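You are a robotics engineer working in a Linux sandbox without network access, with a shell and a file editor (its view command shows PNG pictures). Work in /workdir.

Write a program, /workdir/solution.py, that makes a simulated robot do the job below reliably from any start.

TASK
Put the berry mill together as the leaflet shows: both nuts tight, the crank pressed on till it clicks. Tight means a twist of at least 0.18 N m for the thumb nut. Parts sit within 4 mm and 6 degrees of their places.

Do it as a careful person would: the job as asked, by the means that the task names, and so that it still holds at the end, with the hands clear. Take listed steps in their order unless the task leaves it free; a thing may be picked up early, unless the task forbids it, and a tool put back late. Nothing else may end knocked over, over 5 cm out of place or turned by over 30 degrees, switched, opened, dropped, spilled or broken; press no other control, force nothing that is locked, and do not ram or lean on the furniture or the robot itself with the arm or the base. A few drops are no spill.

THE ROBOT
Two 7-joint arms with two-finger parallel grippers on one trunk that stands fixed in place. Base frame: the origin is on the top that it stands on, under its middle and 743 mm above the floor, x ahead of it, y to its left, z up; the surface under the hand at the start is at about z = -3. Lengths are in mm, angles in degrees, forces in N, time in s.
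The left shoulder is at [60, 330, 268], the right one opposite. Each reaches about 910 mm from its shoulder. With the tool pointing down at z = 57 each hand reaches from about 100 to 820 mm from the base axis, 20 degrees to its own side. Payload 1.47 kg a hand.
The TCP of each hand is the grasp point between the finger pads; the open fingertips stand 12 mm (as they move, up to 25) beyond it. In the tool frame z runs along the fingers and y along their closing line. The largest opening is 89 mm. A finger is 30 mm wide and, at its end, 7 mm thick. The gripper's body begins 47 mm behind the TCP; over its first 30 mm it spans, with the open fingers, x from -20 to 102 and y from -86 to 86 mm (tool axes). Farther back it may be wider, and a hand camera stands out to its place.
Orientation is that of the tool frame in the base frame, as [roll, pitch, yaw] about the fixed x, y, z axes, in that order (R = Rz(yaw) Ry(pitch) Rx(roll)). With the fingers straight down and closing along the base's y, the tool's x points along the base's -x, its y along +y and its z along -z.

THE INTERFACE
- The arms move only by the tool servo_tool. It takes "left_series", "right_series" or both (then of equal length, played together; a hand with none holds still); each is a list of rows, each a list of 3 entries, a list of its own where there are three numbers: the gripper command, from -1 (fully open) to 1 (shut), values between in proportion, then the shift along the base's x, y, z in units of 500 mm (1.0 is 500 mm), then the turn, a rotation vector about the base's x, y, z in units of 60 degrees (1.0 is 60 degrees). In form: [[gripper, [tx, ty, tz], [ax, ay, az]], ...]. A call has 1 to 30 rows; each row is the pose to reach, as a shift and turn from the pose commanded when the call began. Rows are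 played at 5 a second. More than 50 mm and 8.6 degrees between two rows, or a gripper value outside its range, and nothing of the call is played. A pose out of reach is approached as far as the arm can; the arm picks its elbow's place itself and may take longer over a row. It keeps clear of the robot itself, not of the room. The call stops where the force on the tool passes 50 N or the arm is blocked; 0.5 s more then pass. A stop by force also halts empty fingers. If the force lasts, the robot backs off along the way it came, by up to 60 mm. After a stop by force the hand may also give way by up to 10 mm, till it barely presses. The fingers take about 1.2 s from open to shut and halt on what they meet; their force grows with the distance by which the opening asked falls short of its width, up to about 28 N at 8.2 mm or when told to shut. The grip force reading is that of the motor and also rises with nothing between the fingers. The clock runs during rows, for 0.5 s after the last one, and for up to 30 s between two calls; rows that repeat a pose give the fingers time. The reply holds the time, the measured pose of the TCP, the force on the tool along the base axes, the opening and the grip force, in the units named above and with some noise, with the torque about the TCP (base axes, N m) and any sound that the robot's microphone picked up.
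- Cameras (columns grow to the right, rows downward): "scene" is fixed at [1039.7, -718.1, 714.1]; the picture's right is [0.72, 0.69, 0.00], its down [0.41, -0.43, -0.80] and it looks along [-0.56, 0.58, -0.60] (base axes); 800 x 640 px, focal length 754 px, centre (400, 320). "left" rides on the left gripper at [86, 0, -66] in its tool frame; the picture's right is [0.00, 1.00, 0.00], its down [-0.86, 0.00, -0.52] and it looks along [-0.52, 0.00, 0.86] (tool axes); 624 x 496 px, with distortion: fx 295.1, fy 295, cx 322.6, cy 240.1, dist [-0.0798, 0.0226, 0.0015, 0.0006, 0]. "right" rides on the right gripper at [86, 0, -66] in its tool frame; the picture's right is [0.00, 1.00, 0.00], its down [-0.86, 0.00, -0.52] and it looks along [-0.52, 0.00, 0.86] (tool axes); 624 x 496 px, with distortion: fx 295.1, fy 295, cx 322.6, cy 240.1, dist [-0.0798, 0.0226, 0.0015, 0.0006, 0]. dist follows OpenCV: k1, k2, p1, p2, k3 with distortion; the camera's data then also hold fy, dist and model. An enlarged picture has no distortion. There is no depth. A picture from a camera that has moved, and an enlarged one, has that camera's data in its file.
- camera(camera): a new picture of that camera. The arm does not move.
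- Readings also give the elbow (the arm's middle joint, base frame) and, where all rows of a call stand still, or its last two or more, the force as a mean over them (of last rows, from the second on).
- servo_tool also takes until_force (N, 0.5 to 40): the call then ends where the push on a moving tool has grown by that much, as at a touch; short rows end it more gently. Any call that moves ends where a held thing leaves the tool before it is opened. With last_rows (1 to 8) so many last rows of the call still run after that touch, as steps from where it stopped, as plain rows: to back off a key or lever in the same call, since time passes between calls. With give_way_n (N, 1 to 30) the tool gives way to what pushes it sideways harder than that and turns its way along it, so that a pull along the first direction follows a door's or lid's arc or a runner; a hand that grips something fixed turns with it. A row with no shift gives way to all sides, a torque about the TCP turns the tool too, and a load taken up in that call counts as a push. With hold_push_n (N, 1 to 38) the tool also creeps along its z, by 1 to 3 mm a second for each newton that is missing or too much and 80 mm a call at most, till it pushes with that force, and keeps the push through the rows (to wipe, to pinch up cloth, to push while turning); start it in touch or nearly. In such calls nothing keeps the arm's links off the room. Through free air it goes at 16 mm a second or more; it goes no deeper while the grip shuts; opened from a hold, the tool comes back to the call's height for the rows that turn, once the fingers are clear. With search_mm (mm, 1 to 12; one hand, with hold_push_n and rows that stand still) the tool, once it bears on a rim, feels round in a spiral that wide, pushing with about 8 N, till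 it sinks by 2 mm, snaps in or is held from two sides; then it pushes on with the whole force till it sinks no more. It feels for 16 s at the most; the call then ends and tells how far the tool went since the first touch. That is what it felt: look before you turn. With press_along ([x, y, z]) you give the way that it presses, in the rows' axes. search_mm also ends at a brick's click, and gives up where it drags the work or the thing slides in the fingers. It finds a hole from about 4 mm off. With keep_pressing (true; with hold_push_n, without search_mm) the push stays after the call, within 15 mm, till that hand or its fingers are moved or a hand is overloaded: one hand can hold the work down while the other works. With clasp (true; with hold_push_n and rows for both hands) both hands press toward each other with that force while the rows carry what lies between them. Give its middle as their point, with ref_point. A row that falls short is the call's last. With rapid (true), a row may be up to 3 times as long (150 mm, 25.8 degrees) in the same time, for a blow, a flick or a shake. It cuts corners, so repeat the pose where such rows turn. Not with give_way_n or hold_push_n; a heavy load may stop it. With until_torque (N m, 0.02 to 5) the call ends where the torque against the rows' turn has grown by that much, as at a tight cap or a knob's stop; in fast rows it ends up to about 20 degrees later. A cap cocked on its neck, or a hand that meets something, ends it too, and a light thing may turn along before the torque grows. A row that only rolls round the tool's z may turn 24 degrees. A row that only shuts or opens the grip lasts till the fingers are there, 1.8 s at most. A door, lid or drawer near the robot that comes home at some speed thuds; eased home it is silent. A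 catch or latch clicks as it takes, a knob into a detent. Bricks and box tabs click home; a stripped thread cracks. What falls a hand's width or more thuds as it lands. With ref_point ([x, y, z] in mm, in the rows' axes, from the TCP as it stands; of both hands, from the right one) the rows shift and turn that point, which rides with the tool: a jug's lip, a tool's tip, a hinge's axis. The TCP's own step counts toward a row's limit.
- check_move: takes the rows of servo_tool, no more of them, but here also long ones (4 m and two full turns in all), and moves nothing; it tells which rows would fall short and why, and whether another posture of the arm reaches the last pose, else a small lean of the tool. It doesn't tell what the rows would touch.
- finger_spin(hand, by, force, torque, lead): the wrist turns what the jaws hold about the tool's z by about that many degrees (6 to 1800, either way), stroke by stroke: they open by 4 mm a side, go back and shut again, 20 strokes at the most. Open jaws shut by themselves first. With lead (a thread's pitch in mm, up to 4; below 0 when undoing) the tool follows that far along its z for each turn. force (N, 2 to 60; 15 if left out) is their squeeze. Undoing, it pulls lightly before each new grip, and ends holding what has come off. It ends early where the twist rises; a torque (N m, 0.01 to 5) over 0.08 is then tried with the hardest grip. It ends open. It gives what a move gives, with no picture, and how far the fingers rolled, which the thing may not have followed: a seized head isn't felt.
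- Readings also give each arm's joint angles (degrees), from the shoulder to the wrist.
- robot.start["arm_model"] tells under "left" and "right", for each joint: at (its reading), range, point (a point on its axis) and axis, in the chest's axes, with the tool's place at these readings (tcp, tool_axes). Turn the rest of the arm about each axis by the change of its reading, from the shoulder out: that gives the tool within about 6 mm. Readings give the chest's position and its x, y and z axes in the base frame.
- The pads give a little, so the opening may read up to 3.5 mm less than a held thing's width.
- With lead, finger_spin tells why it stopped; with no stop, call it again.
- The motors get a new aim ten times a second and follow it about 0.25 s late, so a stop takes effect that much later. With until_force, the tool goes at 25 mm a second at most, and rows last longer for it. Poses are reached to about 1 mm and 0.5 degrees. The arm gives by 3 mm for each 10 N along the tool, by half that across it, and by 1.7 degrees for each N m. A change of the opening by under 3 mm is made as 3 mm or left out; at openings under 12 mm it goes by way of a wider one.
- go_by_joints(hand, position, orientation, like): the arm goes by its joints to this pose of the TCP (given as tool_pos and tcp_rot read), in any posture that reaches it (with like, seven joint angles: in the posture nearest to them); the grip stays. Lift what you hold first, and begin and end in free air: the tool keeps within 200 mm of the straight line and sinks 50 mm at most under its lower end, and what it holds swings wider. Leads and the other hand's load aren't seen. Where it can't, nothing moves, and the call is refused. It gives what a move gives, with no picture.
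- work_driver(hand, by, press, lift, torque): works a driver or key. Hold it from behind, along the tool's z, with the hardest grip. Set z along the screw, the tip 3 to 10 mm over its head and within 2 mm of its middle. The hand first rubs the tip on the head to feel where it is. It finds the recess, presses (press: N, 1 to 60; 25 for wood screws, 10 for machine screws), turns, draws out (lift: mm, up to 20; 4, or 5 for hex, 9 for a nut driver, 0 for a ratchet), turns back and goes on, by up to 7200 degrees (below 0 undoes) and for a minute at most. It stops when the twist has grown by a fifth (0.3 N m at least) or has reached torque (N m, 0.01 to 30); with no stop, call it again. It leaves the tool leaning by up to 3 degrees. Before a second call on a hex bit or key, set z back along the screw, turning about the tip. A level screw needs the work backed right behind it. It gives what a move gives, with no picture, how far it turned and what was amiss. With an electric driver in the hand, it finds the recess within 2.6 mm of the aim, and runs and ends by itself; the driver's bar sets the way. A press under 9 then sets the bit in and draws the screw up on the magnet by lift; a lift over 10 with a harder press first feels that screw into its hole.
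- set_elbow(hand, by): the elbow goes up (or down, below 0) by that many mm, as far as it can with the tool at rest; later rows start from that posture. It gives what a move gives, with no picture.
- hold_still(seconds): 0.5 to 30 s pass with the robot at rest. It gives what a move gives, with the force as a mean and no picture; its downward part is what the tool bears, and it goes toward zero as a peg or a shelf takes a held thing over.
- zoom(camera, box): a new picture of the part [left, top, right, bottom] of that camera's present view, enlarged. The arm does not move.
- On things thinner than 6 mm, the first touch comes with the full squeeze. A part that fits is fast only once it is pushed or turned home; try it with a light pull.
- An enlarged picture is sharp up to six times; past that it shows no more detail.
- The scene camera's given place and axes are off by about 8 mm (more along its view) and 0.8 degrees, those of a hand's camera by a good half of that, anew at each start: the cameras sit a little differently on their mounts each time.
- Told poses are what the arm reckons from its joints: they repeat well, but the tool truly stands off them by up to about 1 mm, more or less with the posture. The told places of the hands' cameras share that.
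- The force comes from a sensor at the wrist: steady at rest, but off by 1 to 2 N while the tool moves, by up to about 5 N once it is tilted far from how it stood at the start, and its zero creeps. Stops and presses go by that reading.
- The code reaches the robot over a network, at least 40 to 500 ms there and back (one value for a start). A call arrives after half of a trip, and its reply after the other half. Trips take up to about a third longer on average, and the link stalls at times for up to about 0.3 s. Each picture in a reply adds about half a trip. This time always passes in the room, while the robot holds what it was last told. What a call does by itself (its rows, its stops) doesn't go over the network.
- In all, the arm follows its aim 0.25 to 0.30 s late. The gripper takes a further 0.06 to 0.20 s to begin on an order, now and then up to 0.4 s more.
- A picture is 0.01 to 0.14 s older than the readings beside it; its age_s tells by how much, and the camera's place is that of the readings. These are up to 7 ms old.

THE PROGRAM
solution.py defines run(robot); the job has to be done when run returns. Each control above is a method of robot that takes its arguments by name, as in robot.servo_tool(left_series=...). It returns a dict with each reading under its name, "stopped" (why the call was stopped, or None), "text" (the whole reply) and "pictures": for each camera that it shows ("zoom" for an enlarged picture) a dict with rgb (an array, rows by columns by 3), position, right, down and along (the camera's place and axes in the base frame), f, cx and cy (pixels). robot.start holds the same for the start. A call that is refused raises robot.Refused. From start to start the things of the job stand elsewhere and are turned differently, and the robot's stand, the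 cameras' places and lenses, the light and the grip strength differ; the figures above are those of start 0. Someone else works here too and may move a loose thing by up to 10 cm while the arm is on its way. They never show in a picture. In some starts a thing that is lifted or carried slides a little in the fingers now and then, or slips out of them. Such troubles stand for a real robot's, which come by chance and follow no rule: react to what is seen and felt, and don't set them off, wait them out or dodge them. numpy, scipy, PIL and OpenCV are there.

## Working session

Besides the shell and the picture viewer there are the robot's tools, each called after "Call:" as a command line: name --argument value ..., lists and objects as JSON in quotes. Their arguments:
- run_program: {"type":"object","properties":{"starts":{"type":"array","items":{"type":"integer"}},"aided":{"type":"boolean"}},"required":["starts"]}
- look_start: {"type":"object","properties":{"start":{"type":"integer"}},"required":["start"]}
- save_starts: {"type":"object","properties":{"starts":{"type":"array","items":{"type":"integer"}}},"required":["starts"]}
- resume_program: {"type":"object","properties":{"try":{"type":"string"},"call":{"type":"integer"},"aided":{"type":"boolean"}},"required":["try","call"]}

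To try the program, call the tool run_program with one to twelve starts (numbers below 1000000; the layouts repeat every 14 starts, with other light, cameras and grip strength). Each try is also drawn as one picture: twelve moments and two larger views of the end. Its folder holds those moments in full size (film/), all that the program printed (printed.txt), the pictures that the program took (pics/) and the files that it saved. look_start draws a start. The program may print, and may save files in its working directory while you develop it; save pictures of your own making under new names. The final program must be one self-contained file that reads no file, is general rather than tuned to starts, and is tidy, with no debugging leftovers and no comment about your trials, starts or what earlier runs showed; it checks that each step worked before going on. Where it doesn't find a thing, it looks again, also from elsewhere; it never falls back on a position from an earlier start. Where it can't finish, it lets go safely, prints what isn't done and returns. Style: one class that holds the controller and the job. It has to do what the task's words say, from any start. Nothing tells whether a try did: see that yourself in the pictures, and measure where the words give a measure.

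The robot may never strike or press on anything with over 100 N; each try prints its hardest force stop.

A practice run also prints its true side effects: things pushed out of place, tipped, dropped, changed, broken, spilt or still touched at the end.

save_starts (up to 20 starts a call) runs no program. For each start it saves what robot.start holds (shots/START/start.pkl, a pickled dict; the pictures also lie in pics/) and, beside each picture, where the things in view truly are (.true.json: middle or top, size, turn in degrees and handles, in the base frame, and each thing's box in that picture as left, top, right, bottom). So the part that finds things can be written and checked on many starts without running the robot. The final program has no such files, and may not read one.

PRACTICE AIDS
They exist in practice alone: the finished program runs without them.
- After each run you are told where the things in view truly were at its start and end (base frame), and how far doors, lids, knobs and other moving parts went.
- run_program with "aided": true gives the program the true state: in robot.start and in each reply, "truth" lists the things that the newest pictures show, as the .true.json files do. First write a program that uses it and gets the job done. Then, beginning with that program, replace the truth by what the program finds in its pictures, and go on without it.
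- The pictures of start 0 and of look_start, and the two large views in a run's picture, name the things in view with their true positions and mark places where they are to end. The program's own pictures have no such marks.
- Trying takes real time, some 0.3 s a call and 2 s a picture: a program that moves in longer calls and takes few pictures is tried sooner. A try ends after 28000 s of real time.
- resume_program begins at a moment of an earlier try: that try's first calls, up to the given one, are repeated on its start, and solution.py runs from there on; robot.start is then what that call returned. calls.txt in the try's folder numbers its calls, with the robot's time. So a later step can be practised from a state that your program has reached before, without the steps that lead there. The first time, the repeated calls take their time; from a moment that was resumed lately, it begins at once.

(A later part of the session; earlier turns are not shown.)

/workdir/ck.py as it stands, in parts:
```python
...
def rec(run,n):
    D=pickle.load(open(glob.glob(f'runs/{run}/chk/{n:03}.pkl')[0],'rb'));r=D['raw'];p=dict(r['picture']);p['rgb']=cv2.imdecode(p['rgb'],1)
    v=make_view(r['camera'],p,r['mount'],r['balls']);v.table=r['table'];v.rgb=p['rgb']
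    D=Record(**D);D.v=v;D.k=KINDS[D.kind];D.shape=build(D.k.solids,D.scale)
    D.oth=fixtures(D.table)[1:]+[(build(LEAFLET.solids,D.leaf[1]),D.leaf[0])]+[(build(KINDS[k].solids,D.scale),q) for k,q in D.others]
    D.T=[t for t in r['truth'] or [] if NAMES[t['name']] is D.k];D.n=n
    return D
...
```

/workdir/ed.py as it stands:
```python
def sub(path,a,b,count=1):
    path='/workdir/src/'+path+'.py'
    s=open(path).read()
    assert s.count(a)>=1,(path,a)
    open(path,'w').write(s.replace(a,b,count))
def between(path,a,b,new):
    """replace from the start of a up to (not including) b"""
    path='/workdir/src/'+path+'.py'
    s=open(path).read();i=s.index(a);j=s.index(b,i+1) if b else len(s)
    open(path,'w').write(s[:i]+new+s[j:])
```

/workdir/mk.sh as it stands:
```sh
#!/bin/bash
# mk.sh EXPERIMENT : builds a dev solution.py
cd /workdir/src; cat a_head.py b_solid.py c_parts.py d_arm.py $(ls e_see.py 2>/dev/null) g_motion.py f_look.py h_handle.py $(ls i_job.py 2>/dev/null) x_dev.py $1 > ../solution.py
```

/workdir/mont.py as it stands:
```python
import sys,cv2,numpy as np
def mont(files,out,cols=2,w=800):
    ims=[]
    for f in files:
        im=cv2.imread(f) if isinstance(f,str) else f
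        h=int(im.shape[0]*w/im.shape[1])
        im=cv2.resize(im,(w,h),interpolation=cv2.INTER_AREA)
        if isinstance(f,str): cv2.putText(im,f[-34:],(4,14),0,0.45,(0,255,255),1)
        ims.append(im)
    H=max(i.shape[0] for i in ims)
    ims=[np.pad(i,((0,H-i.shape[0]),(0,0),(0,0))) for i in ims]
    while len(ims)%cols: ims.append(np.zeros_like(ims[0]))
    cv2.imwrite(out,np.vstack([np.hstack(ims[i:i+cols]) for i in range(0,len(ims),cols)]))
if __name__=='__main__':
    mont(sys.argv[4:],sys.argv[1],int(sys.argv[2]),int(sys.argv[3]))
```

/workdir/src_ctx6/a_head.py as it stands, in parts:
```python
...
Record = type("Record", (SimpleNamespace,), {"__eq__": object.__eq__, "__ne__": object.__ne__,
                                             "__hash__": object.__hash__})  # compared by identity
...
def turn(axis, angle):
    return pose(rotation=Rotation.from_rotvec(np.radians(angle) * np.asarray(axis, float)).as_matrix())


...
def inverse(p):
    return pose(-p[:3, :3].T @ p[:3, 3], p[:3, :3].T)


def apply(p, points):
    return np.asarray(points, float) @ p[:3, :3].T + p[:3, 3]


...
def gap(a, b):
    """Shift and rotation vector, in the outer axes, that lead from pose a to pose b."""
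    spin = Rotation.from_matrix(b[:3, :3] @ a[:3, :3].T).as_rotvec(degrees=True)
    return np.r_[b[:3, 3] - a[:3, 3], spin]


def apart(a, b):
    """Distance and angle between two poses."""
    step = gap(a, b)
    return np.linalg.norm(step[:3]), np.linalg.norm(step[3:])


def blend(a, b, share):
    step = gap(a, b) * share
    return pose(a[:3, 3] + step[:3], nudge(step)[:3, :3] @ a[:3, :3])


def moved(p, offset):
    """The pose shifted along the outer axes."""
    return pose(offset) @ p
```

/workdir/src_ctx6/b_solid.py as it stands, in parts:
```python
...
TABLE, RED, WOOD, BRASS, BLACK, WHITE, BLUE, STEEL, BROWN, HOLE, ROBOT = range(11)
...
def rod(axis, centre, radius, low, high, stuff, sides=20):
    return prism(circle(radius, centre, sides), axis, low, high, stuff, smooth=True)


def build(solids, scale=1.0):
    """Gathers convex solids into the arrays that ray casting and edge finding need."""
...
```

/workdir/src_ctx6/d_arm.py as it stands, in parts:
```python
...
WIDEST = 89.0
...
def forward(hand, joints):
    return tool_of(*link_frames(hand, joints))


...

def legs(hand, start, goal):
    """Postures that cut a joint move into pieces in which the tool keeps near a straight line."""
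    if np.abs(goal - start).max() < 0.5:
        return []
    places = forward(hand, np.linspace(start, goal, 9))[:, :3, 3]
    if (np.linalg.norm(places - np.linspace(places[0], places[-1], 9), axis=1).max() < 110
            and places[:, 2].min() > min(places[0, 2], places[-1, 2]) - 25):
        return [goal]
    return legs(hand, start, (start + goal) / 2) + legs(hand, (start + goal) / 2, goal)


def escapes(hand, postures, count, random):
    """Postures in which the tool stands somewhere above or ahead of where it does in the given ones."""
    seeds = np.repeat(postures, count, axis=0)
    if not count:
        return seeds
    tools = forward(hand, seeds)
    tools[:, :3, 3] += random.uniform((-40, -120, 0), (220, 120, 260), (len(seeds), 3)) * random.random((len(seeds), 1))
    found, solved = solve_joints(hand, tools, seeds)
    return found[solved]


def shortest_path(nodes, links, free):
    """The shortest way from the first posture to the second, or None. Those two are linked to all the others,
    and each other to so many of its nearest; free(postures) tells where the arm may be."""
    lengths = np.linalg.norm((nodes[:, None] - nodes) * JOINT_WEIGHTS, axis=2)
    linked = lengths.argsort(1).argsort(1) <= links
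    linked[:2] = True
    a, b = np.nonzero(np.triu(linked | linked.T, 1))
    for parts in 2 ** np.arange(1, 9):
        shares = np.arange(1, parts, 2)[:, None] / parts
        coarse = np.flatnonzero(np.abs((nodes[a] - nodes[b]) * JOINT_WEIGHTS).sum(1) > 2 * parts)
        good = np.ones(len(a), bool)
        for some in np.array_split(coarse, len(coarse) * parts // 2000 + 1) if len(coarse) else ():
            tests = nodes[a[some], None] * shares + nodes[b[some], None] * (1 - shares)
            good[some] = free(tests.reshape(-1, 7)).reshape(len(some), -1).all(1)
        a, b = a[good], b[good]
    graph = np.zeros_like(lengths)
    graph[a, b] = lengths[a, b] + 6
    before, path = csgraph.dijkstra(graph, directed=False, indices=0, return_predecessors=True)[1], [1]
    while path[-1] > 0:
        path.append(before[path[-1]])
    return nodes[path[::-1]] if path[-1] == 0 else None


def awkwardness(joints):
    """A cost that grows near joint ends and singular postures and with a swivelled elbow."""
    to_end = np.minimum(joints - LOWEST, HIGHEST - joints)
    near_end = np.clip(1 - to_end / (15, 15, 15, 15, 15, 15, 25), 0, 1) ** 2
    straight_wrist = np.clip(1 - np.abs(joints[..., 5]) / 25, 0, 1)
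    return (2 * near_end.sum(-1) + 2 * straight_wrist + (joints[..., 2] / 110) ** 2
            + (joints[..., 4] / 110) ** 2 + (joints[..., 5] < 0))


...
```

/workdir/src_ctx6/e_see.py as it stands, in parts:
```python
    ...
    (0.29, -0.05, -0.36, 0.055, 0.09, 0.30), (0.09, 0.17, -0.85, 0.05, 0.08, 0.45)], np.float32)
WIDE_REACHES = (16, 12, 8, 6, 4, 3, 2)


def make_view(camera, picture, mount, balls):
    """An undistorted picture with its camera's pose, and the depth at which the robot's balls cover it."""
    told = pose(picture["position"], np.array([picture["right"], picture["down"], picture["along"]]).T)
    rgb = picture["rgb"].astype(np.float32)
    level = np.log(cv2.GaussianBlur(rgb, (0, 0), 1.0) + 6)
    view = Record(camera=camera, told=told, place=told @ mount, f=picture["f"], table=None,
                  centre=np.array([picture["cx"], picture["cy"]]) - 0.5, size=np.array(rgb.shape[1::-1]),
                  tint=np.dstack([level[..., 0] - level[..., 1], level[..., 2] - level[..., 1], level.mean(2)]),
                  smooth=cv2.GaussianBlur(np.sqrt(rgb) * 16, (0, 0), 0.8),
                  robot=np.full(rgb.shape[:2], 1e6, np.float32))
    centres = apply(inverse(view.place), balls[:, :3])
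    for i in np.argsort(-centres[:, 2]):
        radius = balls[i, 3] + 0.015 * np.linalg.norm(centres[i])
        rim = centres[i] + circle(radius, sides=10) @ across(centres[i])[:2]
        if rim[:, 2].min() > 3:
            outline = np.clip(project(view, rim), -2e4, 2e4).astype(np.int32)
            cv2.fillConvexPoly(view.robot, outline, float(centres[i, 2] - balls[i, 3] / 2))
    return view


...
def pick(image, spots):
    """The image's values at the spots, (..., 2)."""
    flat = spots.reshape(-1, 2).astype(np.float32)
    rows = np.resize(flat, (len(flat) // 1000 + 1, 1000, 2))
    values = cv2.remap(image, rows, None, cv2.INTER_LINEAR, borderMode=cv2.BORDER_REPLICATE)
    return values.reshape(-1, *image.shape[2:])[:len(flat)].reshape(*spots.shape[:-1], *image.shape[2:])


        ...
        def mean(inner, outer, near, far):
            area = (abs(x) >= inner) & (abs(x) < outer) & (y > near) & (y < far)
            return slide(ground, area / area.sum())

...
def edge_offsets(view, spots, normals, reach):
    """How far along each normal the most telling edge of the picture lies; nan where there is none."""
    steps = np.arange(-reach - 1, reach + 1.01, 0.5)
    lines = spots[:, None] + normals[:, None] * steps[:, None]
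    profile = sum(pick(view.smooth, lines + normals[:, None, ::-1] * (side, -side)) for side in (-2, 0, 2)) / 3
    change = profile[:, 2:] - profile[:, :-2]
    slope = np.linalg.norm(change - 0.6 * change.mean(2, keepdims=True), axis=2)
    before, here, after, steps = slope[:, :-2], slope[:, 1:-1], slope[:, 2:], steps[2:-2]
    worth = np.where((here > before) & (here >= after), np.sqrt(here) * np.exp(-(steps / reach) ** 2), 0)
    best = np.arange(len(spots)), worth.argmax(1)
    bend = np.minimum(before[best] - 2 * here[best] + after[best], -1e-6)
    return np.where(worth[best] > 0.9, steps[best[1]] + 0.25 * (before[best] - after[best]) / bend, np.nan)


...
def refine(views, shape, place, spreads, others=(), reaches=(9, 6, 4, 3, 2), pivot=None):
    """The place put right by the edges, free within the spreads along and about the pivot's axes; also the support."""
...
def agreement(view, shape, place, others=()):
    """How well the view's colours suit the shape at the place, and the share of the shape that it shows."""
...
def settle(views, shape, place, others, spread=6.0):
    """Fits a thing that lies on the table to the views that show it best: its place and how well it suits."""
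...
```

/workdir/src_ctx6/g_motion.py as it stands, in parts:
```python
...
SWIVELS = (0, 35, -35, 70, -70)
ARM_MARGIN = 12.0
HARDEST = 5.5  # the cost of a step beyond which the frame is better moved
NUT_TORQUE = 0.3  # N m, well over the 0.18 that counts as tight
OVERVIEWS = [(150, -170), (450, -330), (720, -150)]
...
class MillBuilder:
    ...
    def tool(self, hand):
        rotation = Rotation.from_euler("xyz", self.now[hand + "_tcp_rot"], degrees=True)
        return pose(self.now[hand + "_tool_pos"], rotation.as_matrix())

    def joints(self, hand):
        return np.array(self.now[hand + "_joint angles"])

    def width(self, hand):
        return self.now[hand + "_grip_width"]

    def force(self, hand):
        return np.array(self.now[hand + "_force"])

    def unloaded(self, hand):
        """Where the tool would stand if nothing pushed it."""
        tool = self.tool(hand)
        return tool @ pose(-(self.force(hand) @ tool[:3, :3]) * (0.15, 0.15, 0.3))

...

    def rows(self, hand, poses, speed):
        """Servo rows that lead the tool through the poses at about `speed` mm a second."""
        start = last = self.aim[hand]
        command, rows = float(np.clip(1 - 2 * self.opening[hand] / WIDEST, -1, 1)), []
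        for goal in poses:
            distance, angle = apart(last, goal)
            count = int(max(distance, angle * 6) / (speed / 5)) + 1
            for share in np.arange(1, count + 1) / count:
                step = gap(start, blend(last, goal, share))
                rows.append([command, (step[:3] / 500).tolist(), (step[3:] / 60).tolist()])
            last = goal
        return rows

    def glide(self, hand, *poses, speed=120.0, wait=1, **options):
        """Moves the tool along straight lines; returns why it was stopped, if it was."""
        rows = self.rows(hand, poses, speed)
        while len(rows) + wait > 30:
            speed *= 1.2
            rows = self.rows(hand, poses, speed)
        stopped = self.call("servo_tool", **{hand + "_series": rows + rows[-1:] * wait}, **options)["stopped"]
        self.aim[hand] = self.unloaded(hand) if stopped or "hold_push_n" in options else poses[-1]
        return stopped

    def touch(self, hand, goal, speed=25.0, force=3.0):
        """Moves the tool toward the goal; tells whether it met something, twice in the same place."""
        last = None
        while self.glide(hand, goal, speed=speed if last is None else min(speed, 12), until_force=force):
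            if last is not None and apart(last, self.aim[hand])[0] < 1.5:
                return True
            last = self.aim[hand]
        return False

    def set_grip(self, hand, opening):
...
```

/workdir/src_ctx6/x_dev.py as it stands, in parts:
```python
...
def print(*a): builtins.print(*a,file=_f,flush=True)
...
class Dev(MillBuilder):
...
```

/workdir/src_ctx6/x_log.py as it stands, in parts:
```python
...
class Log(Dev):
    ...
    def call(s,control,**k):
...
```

```bash
cd /workdir && sed -n '/== fit nut/,/is stuck/p' runs/025_start0/dev.txt | cut -c1-230 | awk 'NR<=40 || NR>=50' | head -62
```

```text
== fit nut | call 203 t 355.2 real 480 sim 354 cpu 47
 . 204 servo   r [427.3, 12.4, 198.3] F [-0.1, 0.2, 0.3] w 50.0 q [42, 8, 2, 113, 0, 59, 21]  
 . 205 go_by   r [201.3, 201.6, 146.0] F [0.0, 0.2, 0.7] w 50.0 q [73, 20, 2, 105, 0, 55, 38]  
begin right cost 0.2 open 50 z [-0. -0. -1.]
neigh #60 [0.93, 0.89]
sight #61 nut ok moved 0.9 2.9 sup [0.96] agr [0.94 1.  ] err [-0.   0.4 -1.2] yaw -18.2 tilt 0
 . 208 servo   r [202.2, 201.5, 85.8] F [0.0, 0.2, 0.8] w 50.0 q [74, 25, 2, 108, -1, 47, 41]  
sight #62 nut ok moved 0.3 0.5 sup [0.98] agr [0.9 1. ] err [-0.   0.1 -1.2] yaw -18.7 tilt 0
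 . 210 servo {'until_f': 8}  r [201.8, 201.4, 25.9] F [-0.2, 0.1, 0.2] w 50.0 q [73, 32, 2, 109, -2, 39, 42]  
sight #63 nut ok moved 0.1 0.1 sup [0.93] agr [0.75 1.  ] err [-0.   0.  -1.1] yaw -18.6 tilt 0
 . 212 servo   r [201.7, 201.3, 26.0] F [0.0, 0.2, 0.5] w 24.1 q [74, 32, 2, 109, -2, 39, 42]  
 . 213 servo {'until_f': 12}  r [201.7, 200.9, 46.5] F [-0.4, 0.5, 0.2] w 24.1 q [73, 29, 2, 109, -2, 42, 42]  
 . 214 servo   r [201.6, 200.7, 146.8] F [0.0, 0.3, 0.3] w 24.1 q [73, 20, 3, 105, -1, 55, 42]  
check_hold #64 nut ok moved 0.5 0.8 sup [0.99, 0.97, 0.82, 0.59, 0.6, 0.64] agr [0.72 0.97] err [-0.7 -0.7 -0.7] yaw 11.5 tilt 0
 . 216 go_by   r [384.3, 119.6, 217.2] F [-0.2, 0.8, 0.2] w 24.1 q [50, 16, 4, 98, -2, 65, -117]  
begin right cost 0.1 open 29 z [ 0.01  0.01 -1.  ]
sight #65 frame ok moved 0.4 0.1 sup [0.88] agr [0.9  0.47] err [ 0.3 -0.1 -0.7] yaw -0.1 tilt 0
check_hold #66 nut ok moved 0.8 0.0 sup [1.0, 1.0, 1.0, 0.67, 0.64, 0.75] agr [0.75 0.98] err [ 0.4  0.  -0.6] yaw 12.0 tilt 1
 . 219 servo   r [384.5, 120.0, 179.1] F [0.2, 0.5, 0.2] w 24.1 q [50, 18, 5, 102, -2, 59, -116]  
sight #67 frame ok moved 0.3 0.1 sup [0.89] agr [0.9  0.46] err [-0.1 -0.  -0.8] yaw -0.1 tilt 0
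check_hold #68 nut ok moved 0.5 0.1 sup [0.97, 0.97, 0.97, 0.64, 0.57, 0.69] agr [0.72 0.98] err [ 0.4  0.  -0.6] yaw 11.9 tilt 0
 . 222 servo {'until_f': 4}  r [383.6, 120.6, 179.3] F [-0.1, 0.2, 0.5] w 24.1 q [50, 18, 5, 102, -2, 59, -116]  
 . 223 servo {'until_f': 3.0} STOP r [383.3, 120.1, 157.9] F [-0.3, -0.3, 1.5] w 23.4 q [50, 20, 5, 104, -2, 56, -116]  ["stopped in row 11 (right hand): the force on the tool changed by as much as was asked; the commanded pose no
 . 224 servo {'until_f': 3.0} STOP r [383.3, 120.1, 157.9] F [-0.5, -0.7, 1.2] w 23.4 q [50, 20, 5, 104, -2, 56, -116]  ["stopped in row 3 (right hand): the force on the tool changed by as much as was asked; the commanded pose now
 . 225 servo {'hold_pu': 6, 'search_': 4, 'press_a': [-0.0, 0.0, -1.0]}  r [378.7, 119.1, 156.5] F [-5.4, -6.0, 13.1] w 22.8 q [49, 20, 7, 104, -3, 57, -116]  ['the right tool went since the first touch: [-4.5, -0.6, -1.1]']
 . 226 finge {'by': 170.0, 'force': 15, 'torque': 0.3, 'lead': 1.0}  r [381.7, 118.5, 148.5] F [-0.3, 0.5, 0.4] w 34.6 q [55, 21, -1, 103, 0, 57, 51]  ['fingers rolled: 170.0', 'strokes: 2']
 . 227 servo   r [380.6, 119.4, 148.2] F [-0.4, 0.2, 0.5] w 34.6 q [34, 22, 23, 104, -10, 57, -111]  
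 . 228 finge {'by': 170.0, 'force': 15, 'torque': 0.3, 'lead': 1.0}  r [379.4, 119.1, 148.3] F [-0.3, 0.6, 0.2] w 35.3 q [48, 20, 7, 104, -3, 56, 54]  ['fingers rolled: 170.0', 'strokes: 2']
 . 229 servo   r [380.2, 119.4, 148.1] F [-0.1, 0.0, 0.3] w 35.3 q [26, 23, 33, 104, -16, 57, -108]  
 . 230 finge {'by': 170.0, 'force': 15, 'torque': 0.3, 'lead': 1.0}  r [379.4, 119.2, 148.6] F [-0.5, 0.1, 0.6] w 36.0 q [47, 20, 9, 104, -4, 56, 55]  ['fingers rolled: 170.0', 'strokes: 2']
 . 231 servo   r [379.6, 119.5, 147.8] F [-0.4, 0.5, 1.0] w 36.0 q [22, 25, 38, 104, -18, 58, -106]  
 . 232 finge {'by': 170.0, 'force': 15, 'torque': 0.3, 'lead': 1.0}  r [380.2, 119.1, 148.7] F [-0.5, 0.4, 0.6] w 36.0 q [44, 21, 12, 104, -6, 56, 56]  ['fingers rolled: 170.0', 'strokes: 2']
 . 233 servo   r [379.8, 118.7, 147.9] F [-0.2, 0.6, 0.6] w 36.0 q [21, 25, 38, 104, -18, 58, -106]  
 . 234 finge {'by': 170.0, 'force': 15, 'torque': 0.3, 'lead': 1.0}  r [380.0, 119.2, 147.8] F [0.2, 0.6, 1.0] w 35.7 q [43, 21, 13, 104, -6, 56, 56]  ['fingers rolled: 170.0', 'strokes: 2']
 . 235 servo   r [380.2, 119.2, 147.9] F [-0.4, 0.3, 0.3] w 35.7 q [20, 25, 39, 104, -19, 58, -105]  
 . 236 finge {'by': 170.0, 'force': 15, 'torque': 0.3, 'lead': 1.0}  r [379.2, 119.1, 148.5] F [-0.4, 0.5, 0.6] w 34.6 q [43, 20, 13, 104, -6, 56, 56]  ['fingers rolled: 170.0', 'strokes: 2']
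 . 237 servo   r [379.2, 119.4, 148.1] F [-0.1, 0.5, 0.6] w 34.6 q [20, 25, 40, 104, -19, 58, -105]  
 . 238 finge {'by': 170.0, 'force': 15, 'torque': 0.3, 'lead': 1.0}  r [379.8, 119.1, 148.5] F [-0.5, 0.3, 0.0] w 35.7 q [42, 21, 14, 104, -6, 56, 56]  ['fingers rolled: 170.0', 'strokes: 2']
 . 239 servo   r [379.7, 119.4, 148.2] F [-0.4, 0.2, 0.7] w 35.7 q [20, 25, 40, 104, -19, 58, -105]  
 . 240 finge {'by': 170.0, 'force': 15, 'torque': 0.3, 'lead': 1.0}  r [380.1, 119.1, 148.5] F [-0.1, 0.5, 0.5] w 36.0 q [42, 21, 14, 104, -6, 56, 56]  ['fingers rolled: 170.0', 'strokes: 2']
 . 250 finge {'by': 170.0, 'force': 15, 'torque': 0.3, 'lead': 1.0}  r [380.2, 119.2, 148.4] F [-0.2, 0.7, 0.5] w 36.0 q [42, 21, 14, 104, -7, 56, 56]  ['fingers rolled: 170.0', 'strokes: 2']
 . 251 servo   r [379.5, 118.9, 148.3] F [0.1, 0.5, 0.2] w 36.0 q [19, 26, 41, 104, -20, 58, -105]  
 . 252 finge {'by': 170.0, 'force': 15, 'torque': 0.3, 'lead': 1.0} STOP r [379.5, 119.3, 148.7] F [0.2, 0.7, 0.5] w 34.3 q [24, 24, 35, 104, -16, 57, -74]  ['fingers rolled: 20.0', 'strokes: 2', 'stopped: the twist at the wrist r
 . 253 servo   r [379.5, 119.3, 148.6] F [0.0, 0.7, 0.5] w 39.5 q [24, 24, 35, 104, -16, 57, -74]  
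 . 254 servo   r [379.6, 119.4, 208.6] F [-0.3, 0.7, 0.5] w 39.5 q [23, 20, 37, 99, -13, 66, -76]  
seatview #69
   no: sup [0.47, 0.4, 0.37, 0.4, 0.98, 0.51, 0.43] lost False [-1.4 -4.2  1.7 -0.4  1.2  0.3]
check_seat nut FAIL sup [0.47, 0.4, 0.37, 0.4, 0.98, 0.51, 0.43] off [-1.4 -4.2  1.7 -0.4  1.2  0.3] err [-0.1  0.6 -0.5] yaw 41.2 tilt 0
Trouble: the nut is not in its seat.
 . 256 servo   r [379.6, 119.5, 208.4] F [-0.3, 0.8, 0.5] w 49.7 q [23, 20, 37, 99, -13, 66, -76]  
 . 257 go_by   r [382.7, 117.5, 272.8] F [-0.2, 0.6, 0.5] w 49.7 q [51, 14, 3, 92, 1, 74, 32]  
begin right cost 0.1 open 50 z [-0.02  0.02 -1.  ]
neigh #70 [0.83, 0.82]
sight #71 nut ok moved 0.4 1.4 sup [0.94] agr [0.9 1. ] err [-0.3  0.2 -0.5] yaw 39.8 tilt 0
 . 260 servo   r [380.4, 117.0, 212.3] F [-0.1, 0.6, 0.3] w 49.7 q [51, 16, 3, 99, 1, 64, 33]  
sight #72 nut ok moved 0.3 0.6 sup [0.92] agr [0.91 1.  ] err [-0.1 -0.  -0.6] yaw 39.2 tilt 0
 . 262 servo {'until_f': 8}  r [379.7, 118.4, 152.0] F [-0.2, 0.3, 0.6] w 49.7 q [51, 20, 3, 105, 0, 56, 34]  
sight #73 nut ok moved 0.4 0.3 sup [0.96] agr [0.75 1.  ] err [-0.1 -0.4 -0.8] yaw 38.9 tilt 0
 . 264 servo   r [379.7, 118.3, 152.3] F [0.4, 0.7, 0.5] w 24.5 q [51, 20, 3, 105, 0, 56, 34]  
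 . 265 servo {'until_f': 12} STOP r [377.6, 118.1, 152.3] F [-3.0, -1.7, 1.2] w 24.5 q [51, 19, 3, 105, 0, 56, 34]  ["stopped in row 1 (right hand): the force on the tool changed by as much as was asked; the commanded pose now lie
 . 266 servo   r [379.5, 118.9, 152.3] F [-0.2, 0.7, 0.4] w 40.2 q [51, 19, 3, 105, 0, 55, 34]  
 . 267 servo   r [381.2, 117.8, 212.3] F [-0.3, 0.5, 0.1] w 40.2 q [51, 16, 4, 100, 0, 64, 34]  
```

```bash
cd /workdir && for s in 1 3 5 6 7 11 12; do echo "# $s"; grep -B1 -A1 "'hold_pu': 6, 'search_" runs/025_start$s/dev.txt | grep -v "^--" | sed -E "s/\{[^}]*\}//; s/q \[[^]]*\]//; s/\[\"stopped in row.*//" | cut -c1-170; done; for s in 1 3 5 6 7 11 12; do grep -E "check_seat" runs/025_start$s/dev.txt | sed -E 's/sup \[[^]]*\]//' | cut -c12-140 | grep -E "nut|crank"; done
```

```text
# 1
 . 357 servo  STOP l [434.9, 274.2, 161.6] F [0.4, 0.0, 0.2] w 24.4   
 . 358 servo   l [434.0, 274.3, 161.1] F [3.5, -5.9, 6.6] w 24.4   ['the left tool went since the first touch: [-0.9, 0.3, -0.5]']
 . 359 finge   l [432.1, 278.4, 154.3] F [0.5, -0.1, 0.0] w 36.8   ['fingers rolled: 170.0', 'strokes: 2']
 . 405 servo  STOP l [432.2, 156.8, 161.9] F [0.3, -0.1, 0.5] w 22.8   
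 . 406 servo   l [432.5, 157.0, 161.6] F [-6.2, -6.1, 6.7] w 22.8   ['the left tool went since the first touch: [0.2, 0.3, -0.3]']
 . 407 finge   l [434.0, 160.6, 158.3] F [0.0, -0.1, 0.4] w 35.2   ['fingers rolled: 170.0', 'strokes: 2']
# 3
 . 404 servo   l [342.5, 74.3, 154.3] F [0.2, -0.3, 0.2] w 22.8   
 . 405 servo  STOP l [341.4, 74.0, 153.6] F [1.1, -0.1, 0.5] w 22.8   ['the left tool went since the first touch: [-1.1, 0.1, 0.1]', 'stopped in row 4 (left hand): it san
 . 406 finge   l [341.6, 72.0, 153.1] F [0.1, -0.1, 0.6] w 35.2   ['fingers rolled: 170.0', 'strokes: 2']
 . 576 servo  STOP l [422.0, 160.4, 154.7] F [-0.2, 0.2, 0.4] w 24.0   
 . 577 servo  STOP l [419.3, 160.6, 152.0] F [-0.8, 0.1, 0.2] w 23.5   ['the left tool went since the first touch: [-3.4, 0.4, -2.9]', 'stopped in row 4 (left hand): it s
 . 578 finge   l [420.0, 160.8, 151.5] F [0.3, -0.4, -0.4] w 36.0   ['fingers rolled: 170.0', 'strokes: 2']
# 5
 . 247 servo   r [535.2, 112.8, 165.7] F [0.6, -0.4, 2.8] w 25.2   
 . 248 servo  STOP r [534.8, 111.6, 165.9] F [1.2, 0.5, 1.1] w 25.2   ['the right tool went since the first touch: [-0.3, -1.0, 0.2]', 'stopped in row 4 (right hand): it 
 . 249 finge   r [535.2, 112.5, 165.0] F [0.1, -0.1, 0.3] w 38.1   ['fingers rolled: 170.0', 'strokes: 2']
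 . 299 servo  STOP r [432.5, 43.2, 165.9] F [0.5, -0.5, 1.2] w 25.7   
 . 300 servo  STOP r [431.7, 43.5, 166.0] F [0.4, -1.4, 1.6] w 25.7   ['the right tool went since the first touch: [-0.7, 0.2, 0.0]', 'stopped in row 4 (right hand): it s
 . 301 finge   r [433.5, 44.2, 165.4] F [0.3, -0.3, 0.8] w 38.8   ['fingers rolled: 170.0', 'strokes: 2']
# 6
 . 227 servo  STOP l [379.3, 245.7, 158.5] F [0.9, -0.6, -0.3] w 24.0   
 . 228 servo   l [378.1, 246.5, 158.0] F [3.4, -0.1, 1.2] w 23.5   ['the left tool went since the first touch: [-0.9, 1.0, -0.5]']
 . 229 finge   l [377.0, 245.3, 155.3] F [0.1, -0.3, -0.8] w 36.0   ['fingers rolled: 170.0', 'strokes: 2']
 . 283 servo  STOP l [256.8, 253.0, 158.8] F [0.2, 0.1, -0.6] w 25.2   
 . 284 servo   l [256.5, 256.3, 158.5] F [0.1, -12.4, 3.4] w 23.5   ['the left tool went since the first touch: [-0.2, 3.4, -0.2]']
 . 285 finge   l [254.7, 255.0, 156.1] F [0.1, 0.4, -0.9] w 36.0   ['fingers rolled: 170.0', 'strokes: 2']
# 7
 . 314 servo  STOP r [314.7, 66.8, 165.0] F [0.4, 0.0, 1.2] w 25.2   
 . 315 servo   r [314.9, 67.0, 164.4] F [-1.9, -5.6, 11.3] w 24.8   ['the right tool went since the first touch: [0.2, 0.0, -0.7]']
 . 316 finge   r [313.3, 68.8, 159.1] F [0.2, -0.4, 0.9] w 37.7   ['fingers rolled: 170.0', 'strokes: 2']
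 . 374 servo  STOP l [410.9, 139.1, 166.1] F [0.7, 0.5, 0.5] w 23.7   
 . 375 servo  STOP l [410.7, 139.0, 166.0] F [0.4, 1.3, 0.9] w 23.7   ['the left tool went since the first touch: [-0.2, 0.0, -0.1]', 'stopped in row 4 (left hand): it sa
 . 376 finge   l [410.8, 139.1, 165.3] F [0.2, 0.4, 0.1] w 35.5   ['fingers rolled: 170.0', 'strokes: 2']
# 11
 . 225 servo   r [577.8, -77.8, 156.7] F [-0.3, -0.1, 2.7] w 23.6   
 . 226 servo  STOP r [577.6, -78.1, 156.4] F [0.9, 0.6, 0.9] w 23.6   ['the right tool went since the first touch: [-0.2, -0.3, -0.3]', 'stopped in row 4 (right hand): it
 . 227 finge   r [579.8, -78.3, 156.0] F [0.2, 0.2, 0.0] w 35.6   ['fingers rolled: 170.0', 'strokes: 2']
 . 275 servo  STOP l [465.8, -56.9, 158.1] F [0.3, -0.4, 0.2] w 23.9   
 . 276 servo   l [465.6, -56.6, 157.1] F [4.2, -4.4, 8.3] w 23.9   ['the left tool went since the first touch: [-0.3, 0.5, -0.9]']
 . 277 finge   l [461.6, -54.0, 149.1] F [0.1, 0.0, 0.1] w 36.0   ['fingers rolled: 170.0', 'strokes: 2']
# 12
 . 284 servo  STOP l [434.2, -141.2, 158.2] F [0.0, -0.3, -0.2] w 22.9   
 . 285 servo   l [431.9, -140.4, 157.9] F [11.5, 0.7, 2.3] w 22.9   ['the left tool went since the first touch: [-2.5, 0.9, -0.4]']
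 . 286 finge   l [425.4, -142.0, 154.3] F [3.7, 0.6, 0.8] w 35.5   ['fingers rolled: 170.0', 'strokes: 2']
 . 342 servo  STOP r [432.6, -258.6, 156.6] F [-0.1, -1.3, -0.3] w 24.4   
 . 343 servo   r [429.4, -259.8, 156.0] F [11.1, -2.0, 2.2] w 24.4   ['the right tool went since the first touch: [-3.2, -1.0, -0.5]']
 . 344 finge   r [423.9, -257.3, 152.1] F [0.1, -0.5, -0.1] w 37.4   ['fingers rolled: 170.0', 'strokes: 2']
nut ok  off [-1.4 -1.3  0.4 -0.  -0.1 -1.2] err [-0.8  1.2 -1.9] yaw -29.0 tilt 0
nut ok  off [ 0.2 -0.8  0.2  0.2  0.1  0.7] err [-1.1 -0.5 -1.8] yaw 8.1 tilt 0
crank ok  off [ 5.7  0.3  1.4  3.9  3.1 -0. ] err [1.1 1.7 0.3] yaw 44.3 tilt 94
nut ok  off [-0.1  0.3  0.8 -0.1 -0.1 -0.5] err [-0.4  0.2 -1.6] yaw 29.5 tilt 0
nut ok  off [ 0.   0.6  0.6 -0.2 -0.   0. ] err [-0.4  0.3 -1.8] yaw -25.7 tilt 0
crank ok  off [ 7.4 -0.3 -0.1  0.6  4.8 -0.3] err [-0.2 -0.3 -1.6] yaw -0.1 tilt 95
nut ok  off [ 0.1 -0.3  1.1  0.   0.2  0. ] err [0.2 0.1 0.4] yaw 30.8 tilt 0
nut ok  off [ 0.4  0.4  0.9 -0.2  0.   2.2] err [ 1.  -0.1 -0.3] yaw -12.9 tilt 0
crank ok  off [ 6.4 -0.2 -0.2 -0.6  3.2  1.9] err [ 1.3  0.5 -0.1] yaw 0.5 tilt 96
nut ok  off [-0.2  0.4  0.6 -0.2  0.   1.1] err [-1.2 -1.  -2.3] yaw 7.2 tilt 0
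nut ok  off [ 0.2  0.1  0.8 -0.1  0.1  0.9] err [-1.  -0.1 -2.2] yaw -27.4 tilt 0
crank ok  off [ 0.2 -0.7  1.1 -1.2  2.4  3. ] err [ 4.8 -2.   1. ] yaw 14.7 tilt 95
nut ok  off [-0.6 -0.9  0.3  0.1 -0.  -1.4] err [-0.1 -1.4 -1.7] yaw -35.6 tilt 0
nut ok  off [ 0.4  0.5  0.4 -0.2  0.1 -2.5] err [-0.3  0.7 -2.1] yaw 36.2 tilt 0
crank ok  off [ 5.8 -0.5  0.4 -2.8  3.6 -1.9] err [-0.5 -0.4 -2. ] yaw -44.6 tilt 93
nut ok  off [-0.2  0.1  0.9 -0.1 -0.1 -0.8] err [-0.5 -1.2 -1.5] yaw -5.9 tilt 0
nut ok  off [ 0.1  0.8  0.3 -0.2  0.  -0.5] err [ 0.2 -0.3 -2. ] yaw -9.8 tilt 0
crank ok  off [ 5.9  0.4  0.1 -2.6  3.5  0.2] err [ 0.7 -1.6 -1.1] yaw -39.1 tilt 95
nut ok  off [-2.  -2.6  1.8  1.7  0.1 -2.7] err [-0.6 -0.  -0.5] yaw -27.5 tilt 0
nut ok  off [ 0.5 -2.7  1.7  1.3  0.7 -0.2] err [-0.1  0.5 -0.5] yaw 35.0 tilt 0
crank ok  off [ 4.1 -0.7  1.5 -2.6  5.1 -2. ] err [2.8 2.8 1. ] yaw -5.9 tilt 96
```

```bash
cd /workdir && cat > src/x12.py <<'E'
def run(robot):
    m=Dev(robot);m.quiet=True;h='right';m.opening[h]=0;P=builtins.print
    a0=m.aim[h]
    def st(tag,r=None): P(tag,r if not isinstance(r,str) else r[-60:],(m.tool(h)-a0)[:3,3].round(1),m.force(h),m.now[h+'_moment'],m.width(h))
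    for off in ((5,0),(4,0),(3,0),(2,0),(1,0),(0,0)):
        a=moved(a0,(*off,0));m.glide(h,moved(a,-15*Z),speed=60)
        st(f'off {off} touch',m.touch(h,moved(a,-28*Z),speed=12))
        b=m.aim[h]
        st(' pull',m.touch(h,moved(b,4*Z),speed=8))
        st(' touch',m.touch(h,moved(a,-28*Z),speed=12))
        b=m.aim[h]
        st(' turn',m.glide(h,b@turn(Z,60),b@turn(Z,120),speed=200,hold_push_n=3))
        b=m.aim[h]
        r=m.touch(h,moved(b,4*Z),speed=8);st(' pull',r)
        if r: break
        m.glide(h,moved(b,8*Z),moved(a,-15*Z),speed=200)
E
./mk.sh x12.py; grep -n "^22[0-4]" runs/025_start0/calls.txt
```

```text
220:220 379.8 s zoom
221:221 380.1 s zoom
222:222 381.6 s servo_tool
223:223 384.4 s servo_tool
224:224 385.8 s servo_tool
```

Call:
resume_program --try "025_start0" --call 222 --aided true

```text
start 0: the program ran to its end; ended at 456 s after 36 calls; force stops 0; side effects: bc nut1 is still touched; picture: runs/027_start0/film.png
truly, at the start (base frame, mm): mill frame middle [406.0, 66.0, 64.0], turned -68.0 degrees; juice pan middle [608.0, -76.0, 14.0], turned 23.0 degrees; long-shafted roller middle [179.0, -105.0, 22.0], turned -105.0 degrees; short-shafted roller middle [183.0, -36.0, 22.0], turned -105.0 degrees; bearing cap middle [406.0, -130.0, 10.0], turned 32.0 degrees; bearing cap middle [146.0, 101.0, 10.0], turned -63.0 degrees; wooden hopper middle [829.0, -193.0, 39.0], turned -172.0 degrees; thumb nut middle [47.0, 246.0, 5.0], turned -119.0 degrees; thumb nut middle [201.0, 201.0, 5.0], turned 113.0 degrees; crank middle [664.0, 87.0, 8.0], turned -1.0 degrees; leaflet middle [368.0, 331.0, 130.0], turned -4.0 degrees
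truly, at the end (base frame, mm): mill frame middle [407.0, 67.0, 64.0], turned -68.0 degrees; juice pan middle [391.0, 61.0, 28.0], turned -68.0 degrees; long-shafted roller middle [394.0, 46.0, 91.0], turned -158.0 degrees; short-shafted roller middle [426.0, 75.0, 91.0], turned -158.0 degrees; bearing cap middle [385.0, 120.0, 110.0], turned -68.0 degrees; bearing cap middle [429.0, 13.0, 110.0], turned -67.0 degrees; wooden hopper middle [829.0, -193.0, 39.0], turned -172.0 degrees; thumb nut middle [47.0, 246.0, 5.0], turned -119.0 degrees; thumb nut middle [385.0, 121.0, 136.0], turned 127.0 degrees; crank middle [664.0, 87.0, 8.0], turned -1.0 degrees; leaflet middle [368.0, 331.0, 130.0], turned -4.0 degrees; roller cradle middle [174.0, -69.0, 7.0], turned -15.0 degrees
off (5, 0) touch True [  4.7   0.  -20. ] [-0.3  0.   0.7] [-0.01, -0.04, -0.01] 24.1
 pull False [  4.7  -0.1 -16.1] [0.1 0.6 0.4] [-0.09, 0.02, 0.0] 24.1
 touch True [  5.    0.  -20.1] [-0.4  0.   0.8] [-0.03, -0.05, -0.01] 24.1
 turn None [  4.8   0.  -20.1] [ 0.2 -0.2  1.7] [-0.04, -0.03, -0.01] 24.1
 pull False [  4.2   0.2 -16.3] [-0.3  0.4  0.1] [-0.05, -0.06, -0.03] 24.1
off (4, 0) touch True [  4.1   0.1 -20.1] [0.  0.3 0.9] [-0.07, -0.03, -0.01] 24.1
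 pull False [  3.6   0.  -16.2] [-0.2  0.6  0.2] [-0.09, -0.02, -0.02] 24.1
 touch True [  3.3   0.  -20.1] [-0.2 -0.3  1. ] [0.0, 0.0, -0.01] 24.1
 turn None [  4.1  -0.3 -20. ] [-0.5 -0.7  3.1] [-0.1, -0.01, -0.01] 24.1
 pull False [  3.7  -0.5 -16.8] [-0.3  0.3  0.1] [-0.04, -0.03, -0.02] 24.1
off (3, 0) touch True [  2.4   0.1 -20. ] [-0.4  0.2  0.8] [-0.05, -0.05, 0.0] 23.4
 pull False [  2.4   0.4 -16.2] [-0.2  0.7  0.2] [-0.11, -0.03, -0.01] 23.4
 touch True [  2.8   0.6 -20.3] [-0.3  0.1  0.7] [-0.04, -0.02, 0.0] 23.4
 turn None [  2.4   0.8 -20.2] [-0.7  0.4  3.1] [-0.11, -0.01, -0.01] 23.4
 pull False [  3.    0.9 -16.7] [-0.1  0.1  0.2] [0.0, 0.0, -0.02] 23.4
off (2, 0) touch True [  2.1   0.2 -20.1] [-0.2  0.   0.9] [-0.03, 0.0, 0.0] 23.4
 pull False [  1.9   0.  -16.5] [-0.5  0.2  0.3] [-0.03, -0.07, -0.02] 23.4
 touch True [  2.1   0.3 -20.2] [0.1 0.1 1. ] [-0.04, 0.03, -0.01] 23.4
 turn None [  1.5   0.3 -21.7] [-0.6 -0.5  2.9] [-0.06, 0.02, -0.02] 23.4
 pull True [  1.5   0.3 -21.7] [0.1 0.5 0. ] [-0.15, -0.06, 0.01] 23.4
```

```bash
cd /workdir
cat > /tmp/e1.py <<'E'
from ed import *
# memory
sub('e_see','WIDE_REACHES = (16, 12, 8, 6, 4, 3, 2)\n','WIDE_REACHES = (16, 12, 8, 6, 4, 3, 2)\nFINE = 2000  # pictures are kept as whole numbers, in so many steps to the unit\n')
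between('e_see','    view = Record(camera=camera, told=told','    centres = apply(inverse(view.place), balls','''    tint = np.dstack([level[..., 0] - level[..., 1], level[..., 2] - level[..., 1], level.mean(2)])
    view = Record(camera=camera, told=told, place=told @ mount, f=picture["f"], table=None,
                  centre=np.array([picture["cx"], picture["cy"]]) - 0.5, size=np.array(rgb.shape[1::-1]),
                  tint=np.int16(FINE * tint), smooth=np.int16(FINE * cv2.GaussianBlur(np.sqrt(rgb), (0, 0), 0.8)),
                  robot=np.full(rgb.shape[:2], 30000, np.int16))
''')
sub('e_see','''    values = cv2.remap(image, rows, None, cv2.INTER_LINEAR, borderMode=cv2.BORDER_REPLICATE)
''','''    values = cv2.remap(image, rows, None, cv2.INTER_LINEAR, borderMode=cv2.BORDER_REPLICATE) / np.float32(FINE)
''')
sub('e_see','worth[best] > 0.9','worth[best] > 0.225')
sub('d_arm','len(coarse) * parts // 2000 + 1','len(coarse) * parts // 800 + 1')
# legs
between('d_arm','def legs(','def escapes(','''def legs(hand, start, goal):
    """Postures that cut a joint move into pieces in which the tool keeps near a straight line and
    makes less than half a turn."""
    if np.abs(goal - start).max() < 0.5:
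        return []
    tools = forward(hand, np.linspace(start, goal, 9))
    places = tools[:, :3, 3]
    if (np.linalg.norm(places - np.linspace(places[0], places[-1], 9), axis=1).max() < 110
            and places[:, 2].min() > min(places[0, 2], places[-1, 2]) - 25
            and sum(apart(a, b)[1] for a, b in zip(tools, tools[1:])) < 160):
        return [goal]
    return legs(hand, start, (start + goal) / 2) + legs(hand, (start + goal) / 2, goal)


''')
sub('d_arm','''            + (joints[..., 4] / 110) ** 2 + (joints[..., 5] < 0))''','''            + (joints[..., 4] / 110) ** 2 + (joints[..., 6] / 240) ** 2 + (joints[..., 5] < 0))''')
between('g_motion','    def rows(self','    def touch(','''    def glide(self, hand, *poses, speed=120.0, wait=1, **options):
        """Moves the tool along straight lines at about `speed` mm a second; returns why it was stopped, if it was."""
        command, steps = float(np.clip(1 - 2 * self.opening[hand] / WIDEST, -1, 1)), []
        for last, goal in zip((self.aim[hand], *poses), poses):
            distance, angle = apart(last, goal)
            count = int(max(distance, angle * 6) / (speed / 5)) + 1
            steps += [blend(last, goal, number / count) for number in range(1, count + 1)]
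        steps += steps[-1:] * wait
        for first in range(0, len(steps), MOST_ROWS):
            some = steps[first:first + MOST_ROWS]
            rows = [[command, (step[:3] / 500).tolist(), (step[3:] / 60).tolist()]
                    for step in (gap(self.aim[hand], each) for each in some)]
            stopped = self.call("servo_tool", **{hand + "_series": rows}, **options)["stopped"]
            self.aim[hand] = self.unloaded(hand) if stopped or "hold_push_n" in options else some[-1]
            if stopped:
                return stopped
        return None

''')
sub('g_motion','ARM_MARGIN = 12.0\n','ARM_MARGIN = 12.0\nMOST_ROWS = 30\n')
E
PYTHONPATH=/workdir python /tmp/e1.py; grep -E "close .*rollers" runs/025_start*/dev.txt | cut -c1-200; ./mk.sh x_log.py; export OMP_NUM_THREADS=1 OPENBLAS_NUM_THREADS=1; python ck.py 025_start8 $(grep -E "close .*rollers" runs/025_start8/dev.txt | sed -E 's/close #([0-9]+).*/\1/')
```

```text
runs/025_start0/dev.txt:close #3 rollers [0.89, 0.27] at [188.2 -73.3  18.2] up 1.0
runs/025_start1/dev.txt:close #3 rollers [0.83, 0.27] at [386.  525.6  21.1] up 1.0
runs/025_start11/dev.txt:close #3 rollers [0.78, 0.26] at [225.8 -40.9  19.7] up 1.0
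runs/025_start12/dev.txt:close #3 rollers [0.84, 0.27] at [151.7 -67.3  15.9] up 1.0
runs/025_start2/dev.txt:close #3 rollers [0.74, 0.24] at [734.5  34.4  14.6] up 1.0
runs/025_start3/dev.txt:close #3 rollers [0.72, 0.29] at [574.1 417.1  13.2] up 1.0
runs/025_start5/dev.txt:close #3 rollers [0.77, 0.26] at [228.9 -90.3  19.4] up 1.0
runs/025_start6/dev.txt:close #3 rollers [0.75, 0.21] at [247.2 493.2  12.9] up 1.0
runs/025_start7/dev.txt:close #3 rollers [0.76, 0.27] at [527.2 362.7  19.8] up 1.0
runs/025_start8/dev.txt:close #3 rollers [0.68, 0.3] at [245.2 -90.1  20.2] up 1.0
runs/025_start9/dev.txt:close #3 rollers [0.69, 0.28] at [216.9 172.6  19.3] up 1.0
```

View /workdir/v/a.png

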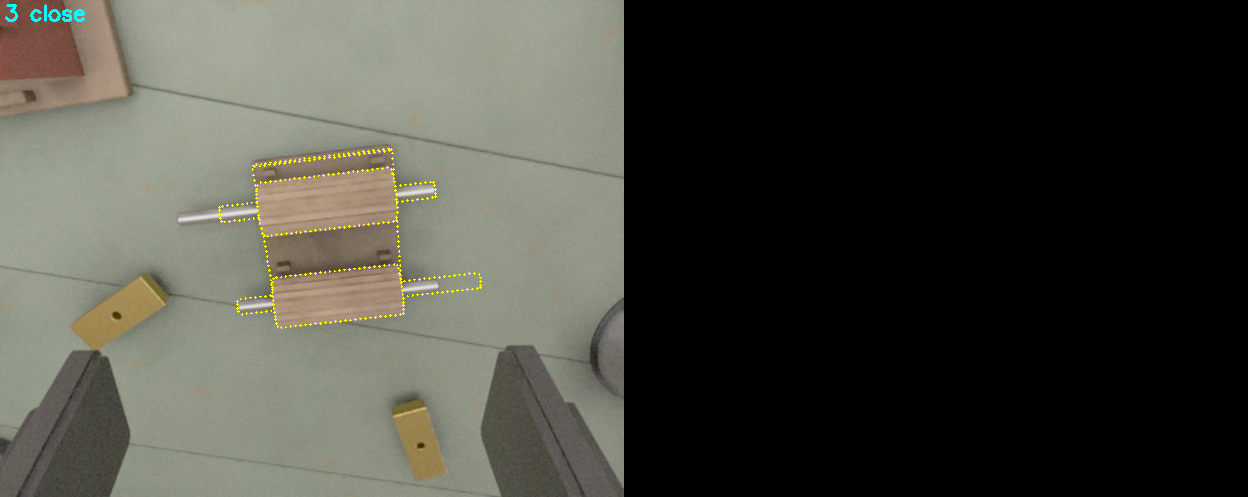

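```bash
cd /workdir && export OMP_NUM_THREADS=1 OPENBLAS_NUM_THREADS=1 && cat > t31.py <<'E'
exec(open('ck.py').read())
for s in (0,1,2,3,5,6,7,8,9,11,12):
    D=rec(f'025_start{s}',3);out=[]
    for yaw in (0,180):
        p,r=settle([D.v],D.shape,D.after@turn(Z,yaw),D.oth)
        mk=build([rod(0,(-34.3,26.8),5.5,80,104,STEEL,12)],D.scale)
        out+=[r,refine([D.v],mk,p,np.full(6,.5),D.oth,(3,2))[1],agreement(D.v,mk,p,D.oth)[0]]
    print(s,np.round(out,2))
E
python t31.py
```

```text
0 [0.91 0.65 0.94 0.73 0.   0.42]
1 [0.86 0.74 0.96 0.7  0.   0.62]
2 [0.79 0.54 0.81 0.5  0.   0.28]
3 [0.73 0.57 0.77 0.64 0.26 0.78]
5 [0.79 0.55 0.96 0.51 0.   0.44]
6 [0.76 0.57 0.92 0.6  0.   0.24]
7 [0.79 0.64 0.83 0.72 0.38 0.63]
8 [0.7  0.   0.42 0.86 0.78 0.98]
9 [0.72 0.   0.54 0.87 0.66 0.92]
11 [0.79 0.46 0.95 0.69 0.   0.25]
12 [0.87 0.62 0.93 0.76 0.32 0.53]
```

```bash
cd /workdir && for s in 1 12 3; do grep -B14 "no hand finds" runs/025_start$s/dev.txt | grep -vE "^(sight|neigh)" | cut -c1-170 | tail -n 5; ls runs/025_start$s/st | tr '\n' ' '; done; grep -hE "check_hold" runs/025_start*/dev.txt | awk '{k=$3; if($4!="ok"&&$4!="FAIL"){k=$3$4;d=$7;a=$8}else{d=$6;a=$7}; if(d>2.5||a>2) printf "%s %s/%s; ",k,d,a}'
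```

```text
 . 180 servo   r [141.4, 100.9, 40.8] F [0.2, 0.4, 0.1] w 13.2 q [77, 13, 2, 136, 0, 31, -41]  
 . 181 servo {'until_f': 12}  r [141.2, 100.9, 60.5] F [-0.4, 0.1, -1.2] w 13.2 q [77, 10, 2, 135, -1, 34, -41]  
 . 182 servo   r [141.7, 100.3, 160.5] F [0.0, 0.4, -0.8] w 13.2 q [76, -1, 4, 130, 0, 51, -41]  
check_hold #41 pan ok moved 3.9 2.9 sup [0.61, 0.57, 0.65, 0.65, 0.63, 0.61] agr [0.82 0.38] err [ 1.7  0.2 -3.1] yaw 0.3 tilt 0
Trouble: no hand finds a free way to the work.
148.pkl 226.pkl 259.pkl 283.pkl 309.pkl 335.pkl 384.pkl 434.pkl 458.pkl 492.pkl 71.pkl  . 95 servo   r [451.4, -462.3, 39.6] F [-0.1, 0.1, 0.5] w 13.3 q [-19, 10, 0, 141, -1, 29, 87]  
 . 96 servo {'until_f': 12}  r [452.1, -462.2, 59.1] F [0.0, -0.2, -0.7] w 13.3 q [-19, 7, 0, 140, 0, 32, 86]  
 . 97 servo   r [452.0, -461.7, 159.5] F [0.1, 0.0, -1.0] w 13.3 q [-19, -6, 0, 135, 0, 50, 86]  
check_hold #18 pan ok moved 3.9 3.0 sup [0.55, 0.52, 0.54, 0.73, 0.56, 0.72] agr [0.83 0.38] err [-0.3 -1.4 -3.6] yaw 0.2 tilt 0
Trouble: no hand finds a free way to the work.
156.pkl 181.pkl 208.pkl 232.pkl 263.pkl 319.pkl 377.pkl 402.pkl 429.pkl 66.pkl 85.pkl  . 218 servo   l [611.9, 416.9, 28.2] F [0.7, 0.1, 0.4] w 35.2 q [-10, 33, 1, 107, -1, 40, -124]  
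 . 219 servo {'until_f': 12}  l [612.5, 417.9, 48.6] F [0.3, 0.3, -1.1] w 35.2 q [-10, 30, 1, 107, -1, 43, -124]  
 . 220 servo   l [612.2, 418.2, 148.3] F [0.6, 0.1, -1.3] w 35.2 q [-11, 21, 2, 103, -1, 56, -124]  
check_hold #51 short roller ok moved 6.4 1.5 sup [0.68, 0.41, 0.6, 0.4, 0.63, 0.6] agr [0.87 1.  ] err [ 0.7  0.9 -3.6] yaw 0.6 tilt 90
Trouble: no hand finds a free way to the work.
105.pkl 170.pkl 281.pkl 305.pkl 330.pkl 355.pkl 429.pkl 601.pkl 628.pkl 662.pkl 86.pkl shortroller 2.9/3.5; shortroller 5.3/4.7; longroller 1.6/2.7; pan 5.4/1.3; pan 3.9/2.9; shortroller 2.1/2.4; shortroller 3.0/3.2; longroller 4.0/0.6; cap 2.7/0.6; hopper 3.0/0.4; crank 1.8/3.4; shortroller 2.7/1.2; crank 2.8/0.4; pan 3.9/3.0; pan 10.9/6.4; pan 1.8/2.9; shortroller 2.7/1.3; longroller 2.6/0.9; crank 5.9/4.1; shortroller 3.5/1.6; pan 10.4/7.2; shortroller 6.4/1.5; shortroller 3.0/0.7; longroller 4.7/0.8; longroller 5.6/2.7; cap 3.1/0.6; cap 3.2/0.7; nut 2.6/0.5; nut 4.7/0.3; nut 2.8/0.2; nut 4.1/2.2; nut 4.0/2.4; nut 5.4/7.6; nut 2.9/2.0; hopper 3.8/0.6; crank 2.7/4.1; crank 2.0/3.3; longroller 3.6/1.3; crank 1.5/2.6; shortroller 2.9/2.0; longroller 4.0/1.9; cap 2.9/1.1; cap 2.7/0.3; nut 3.5/0.9; hopper 3.4/0.3; crank 3.7/0.3; shortroller 4.1/1.5; longroller 2.9/1.1; crank 2.7/1.0; crank 1.1/2.7; crank 0.8/2.7; pan 14.3/10.1; shortroller 4.2/1.3; shortroller 2.8/1.4; shortroller 4.1/1.8; shortroller 3.5/3.7; shortroller 7.5/1.8; shortroller 2.1/4.9; shortroller 2.2/3.2; 
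```

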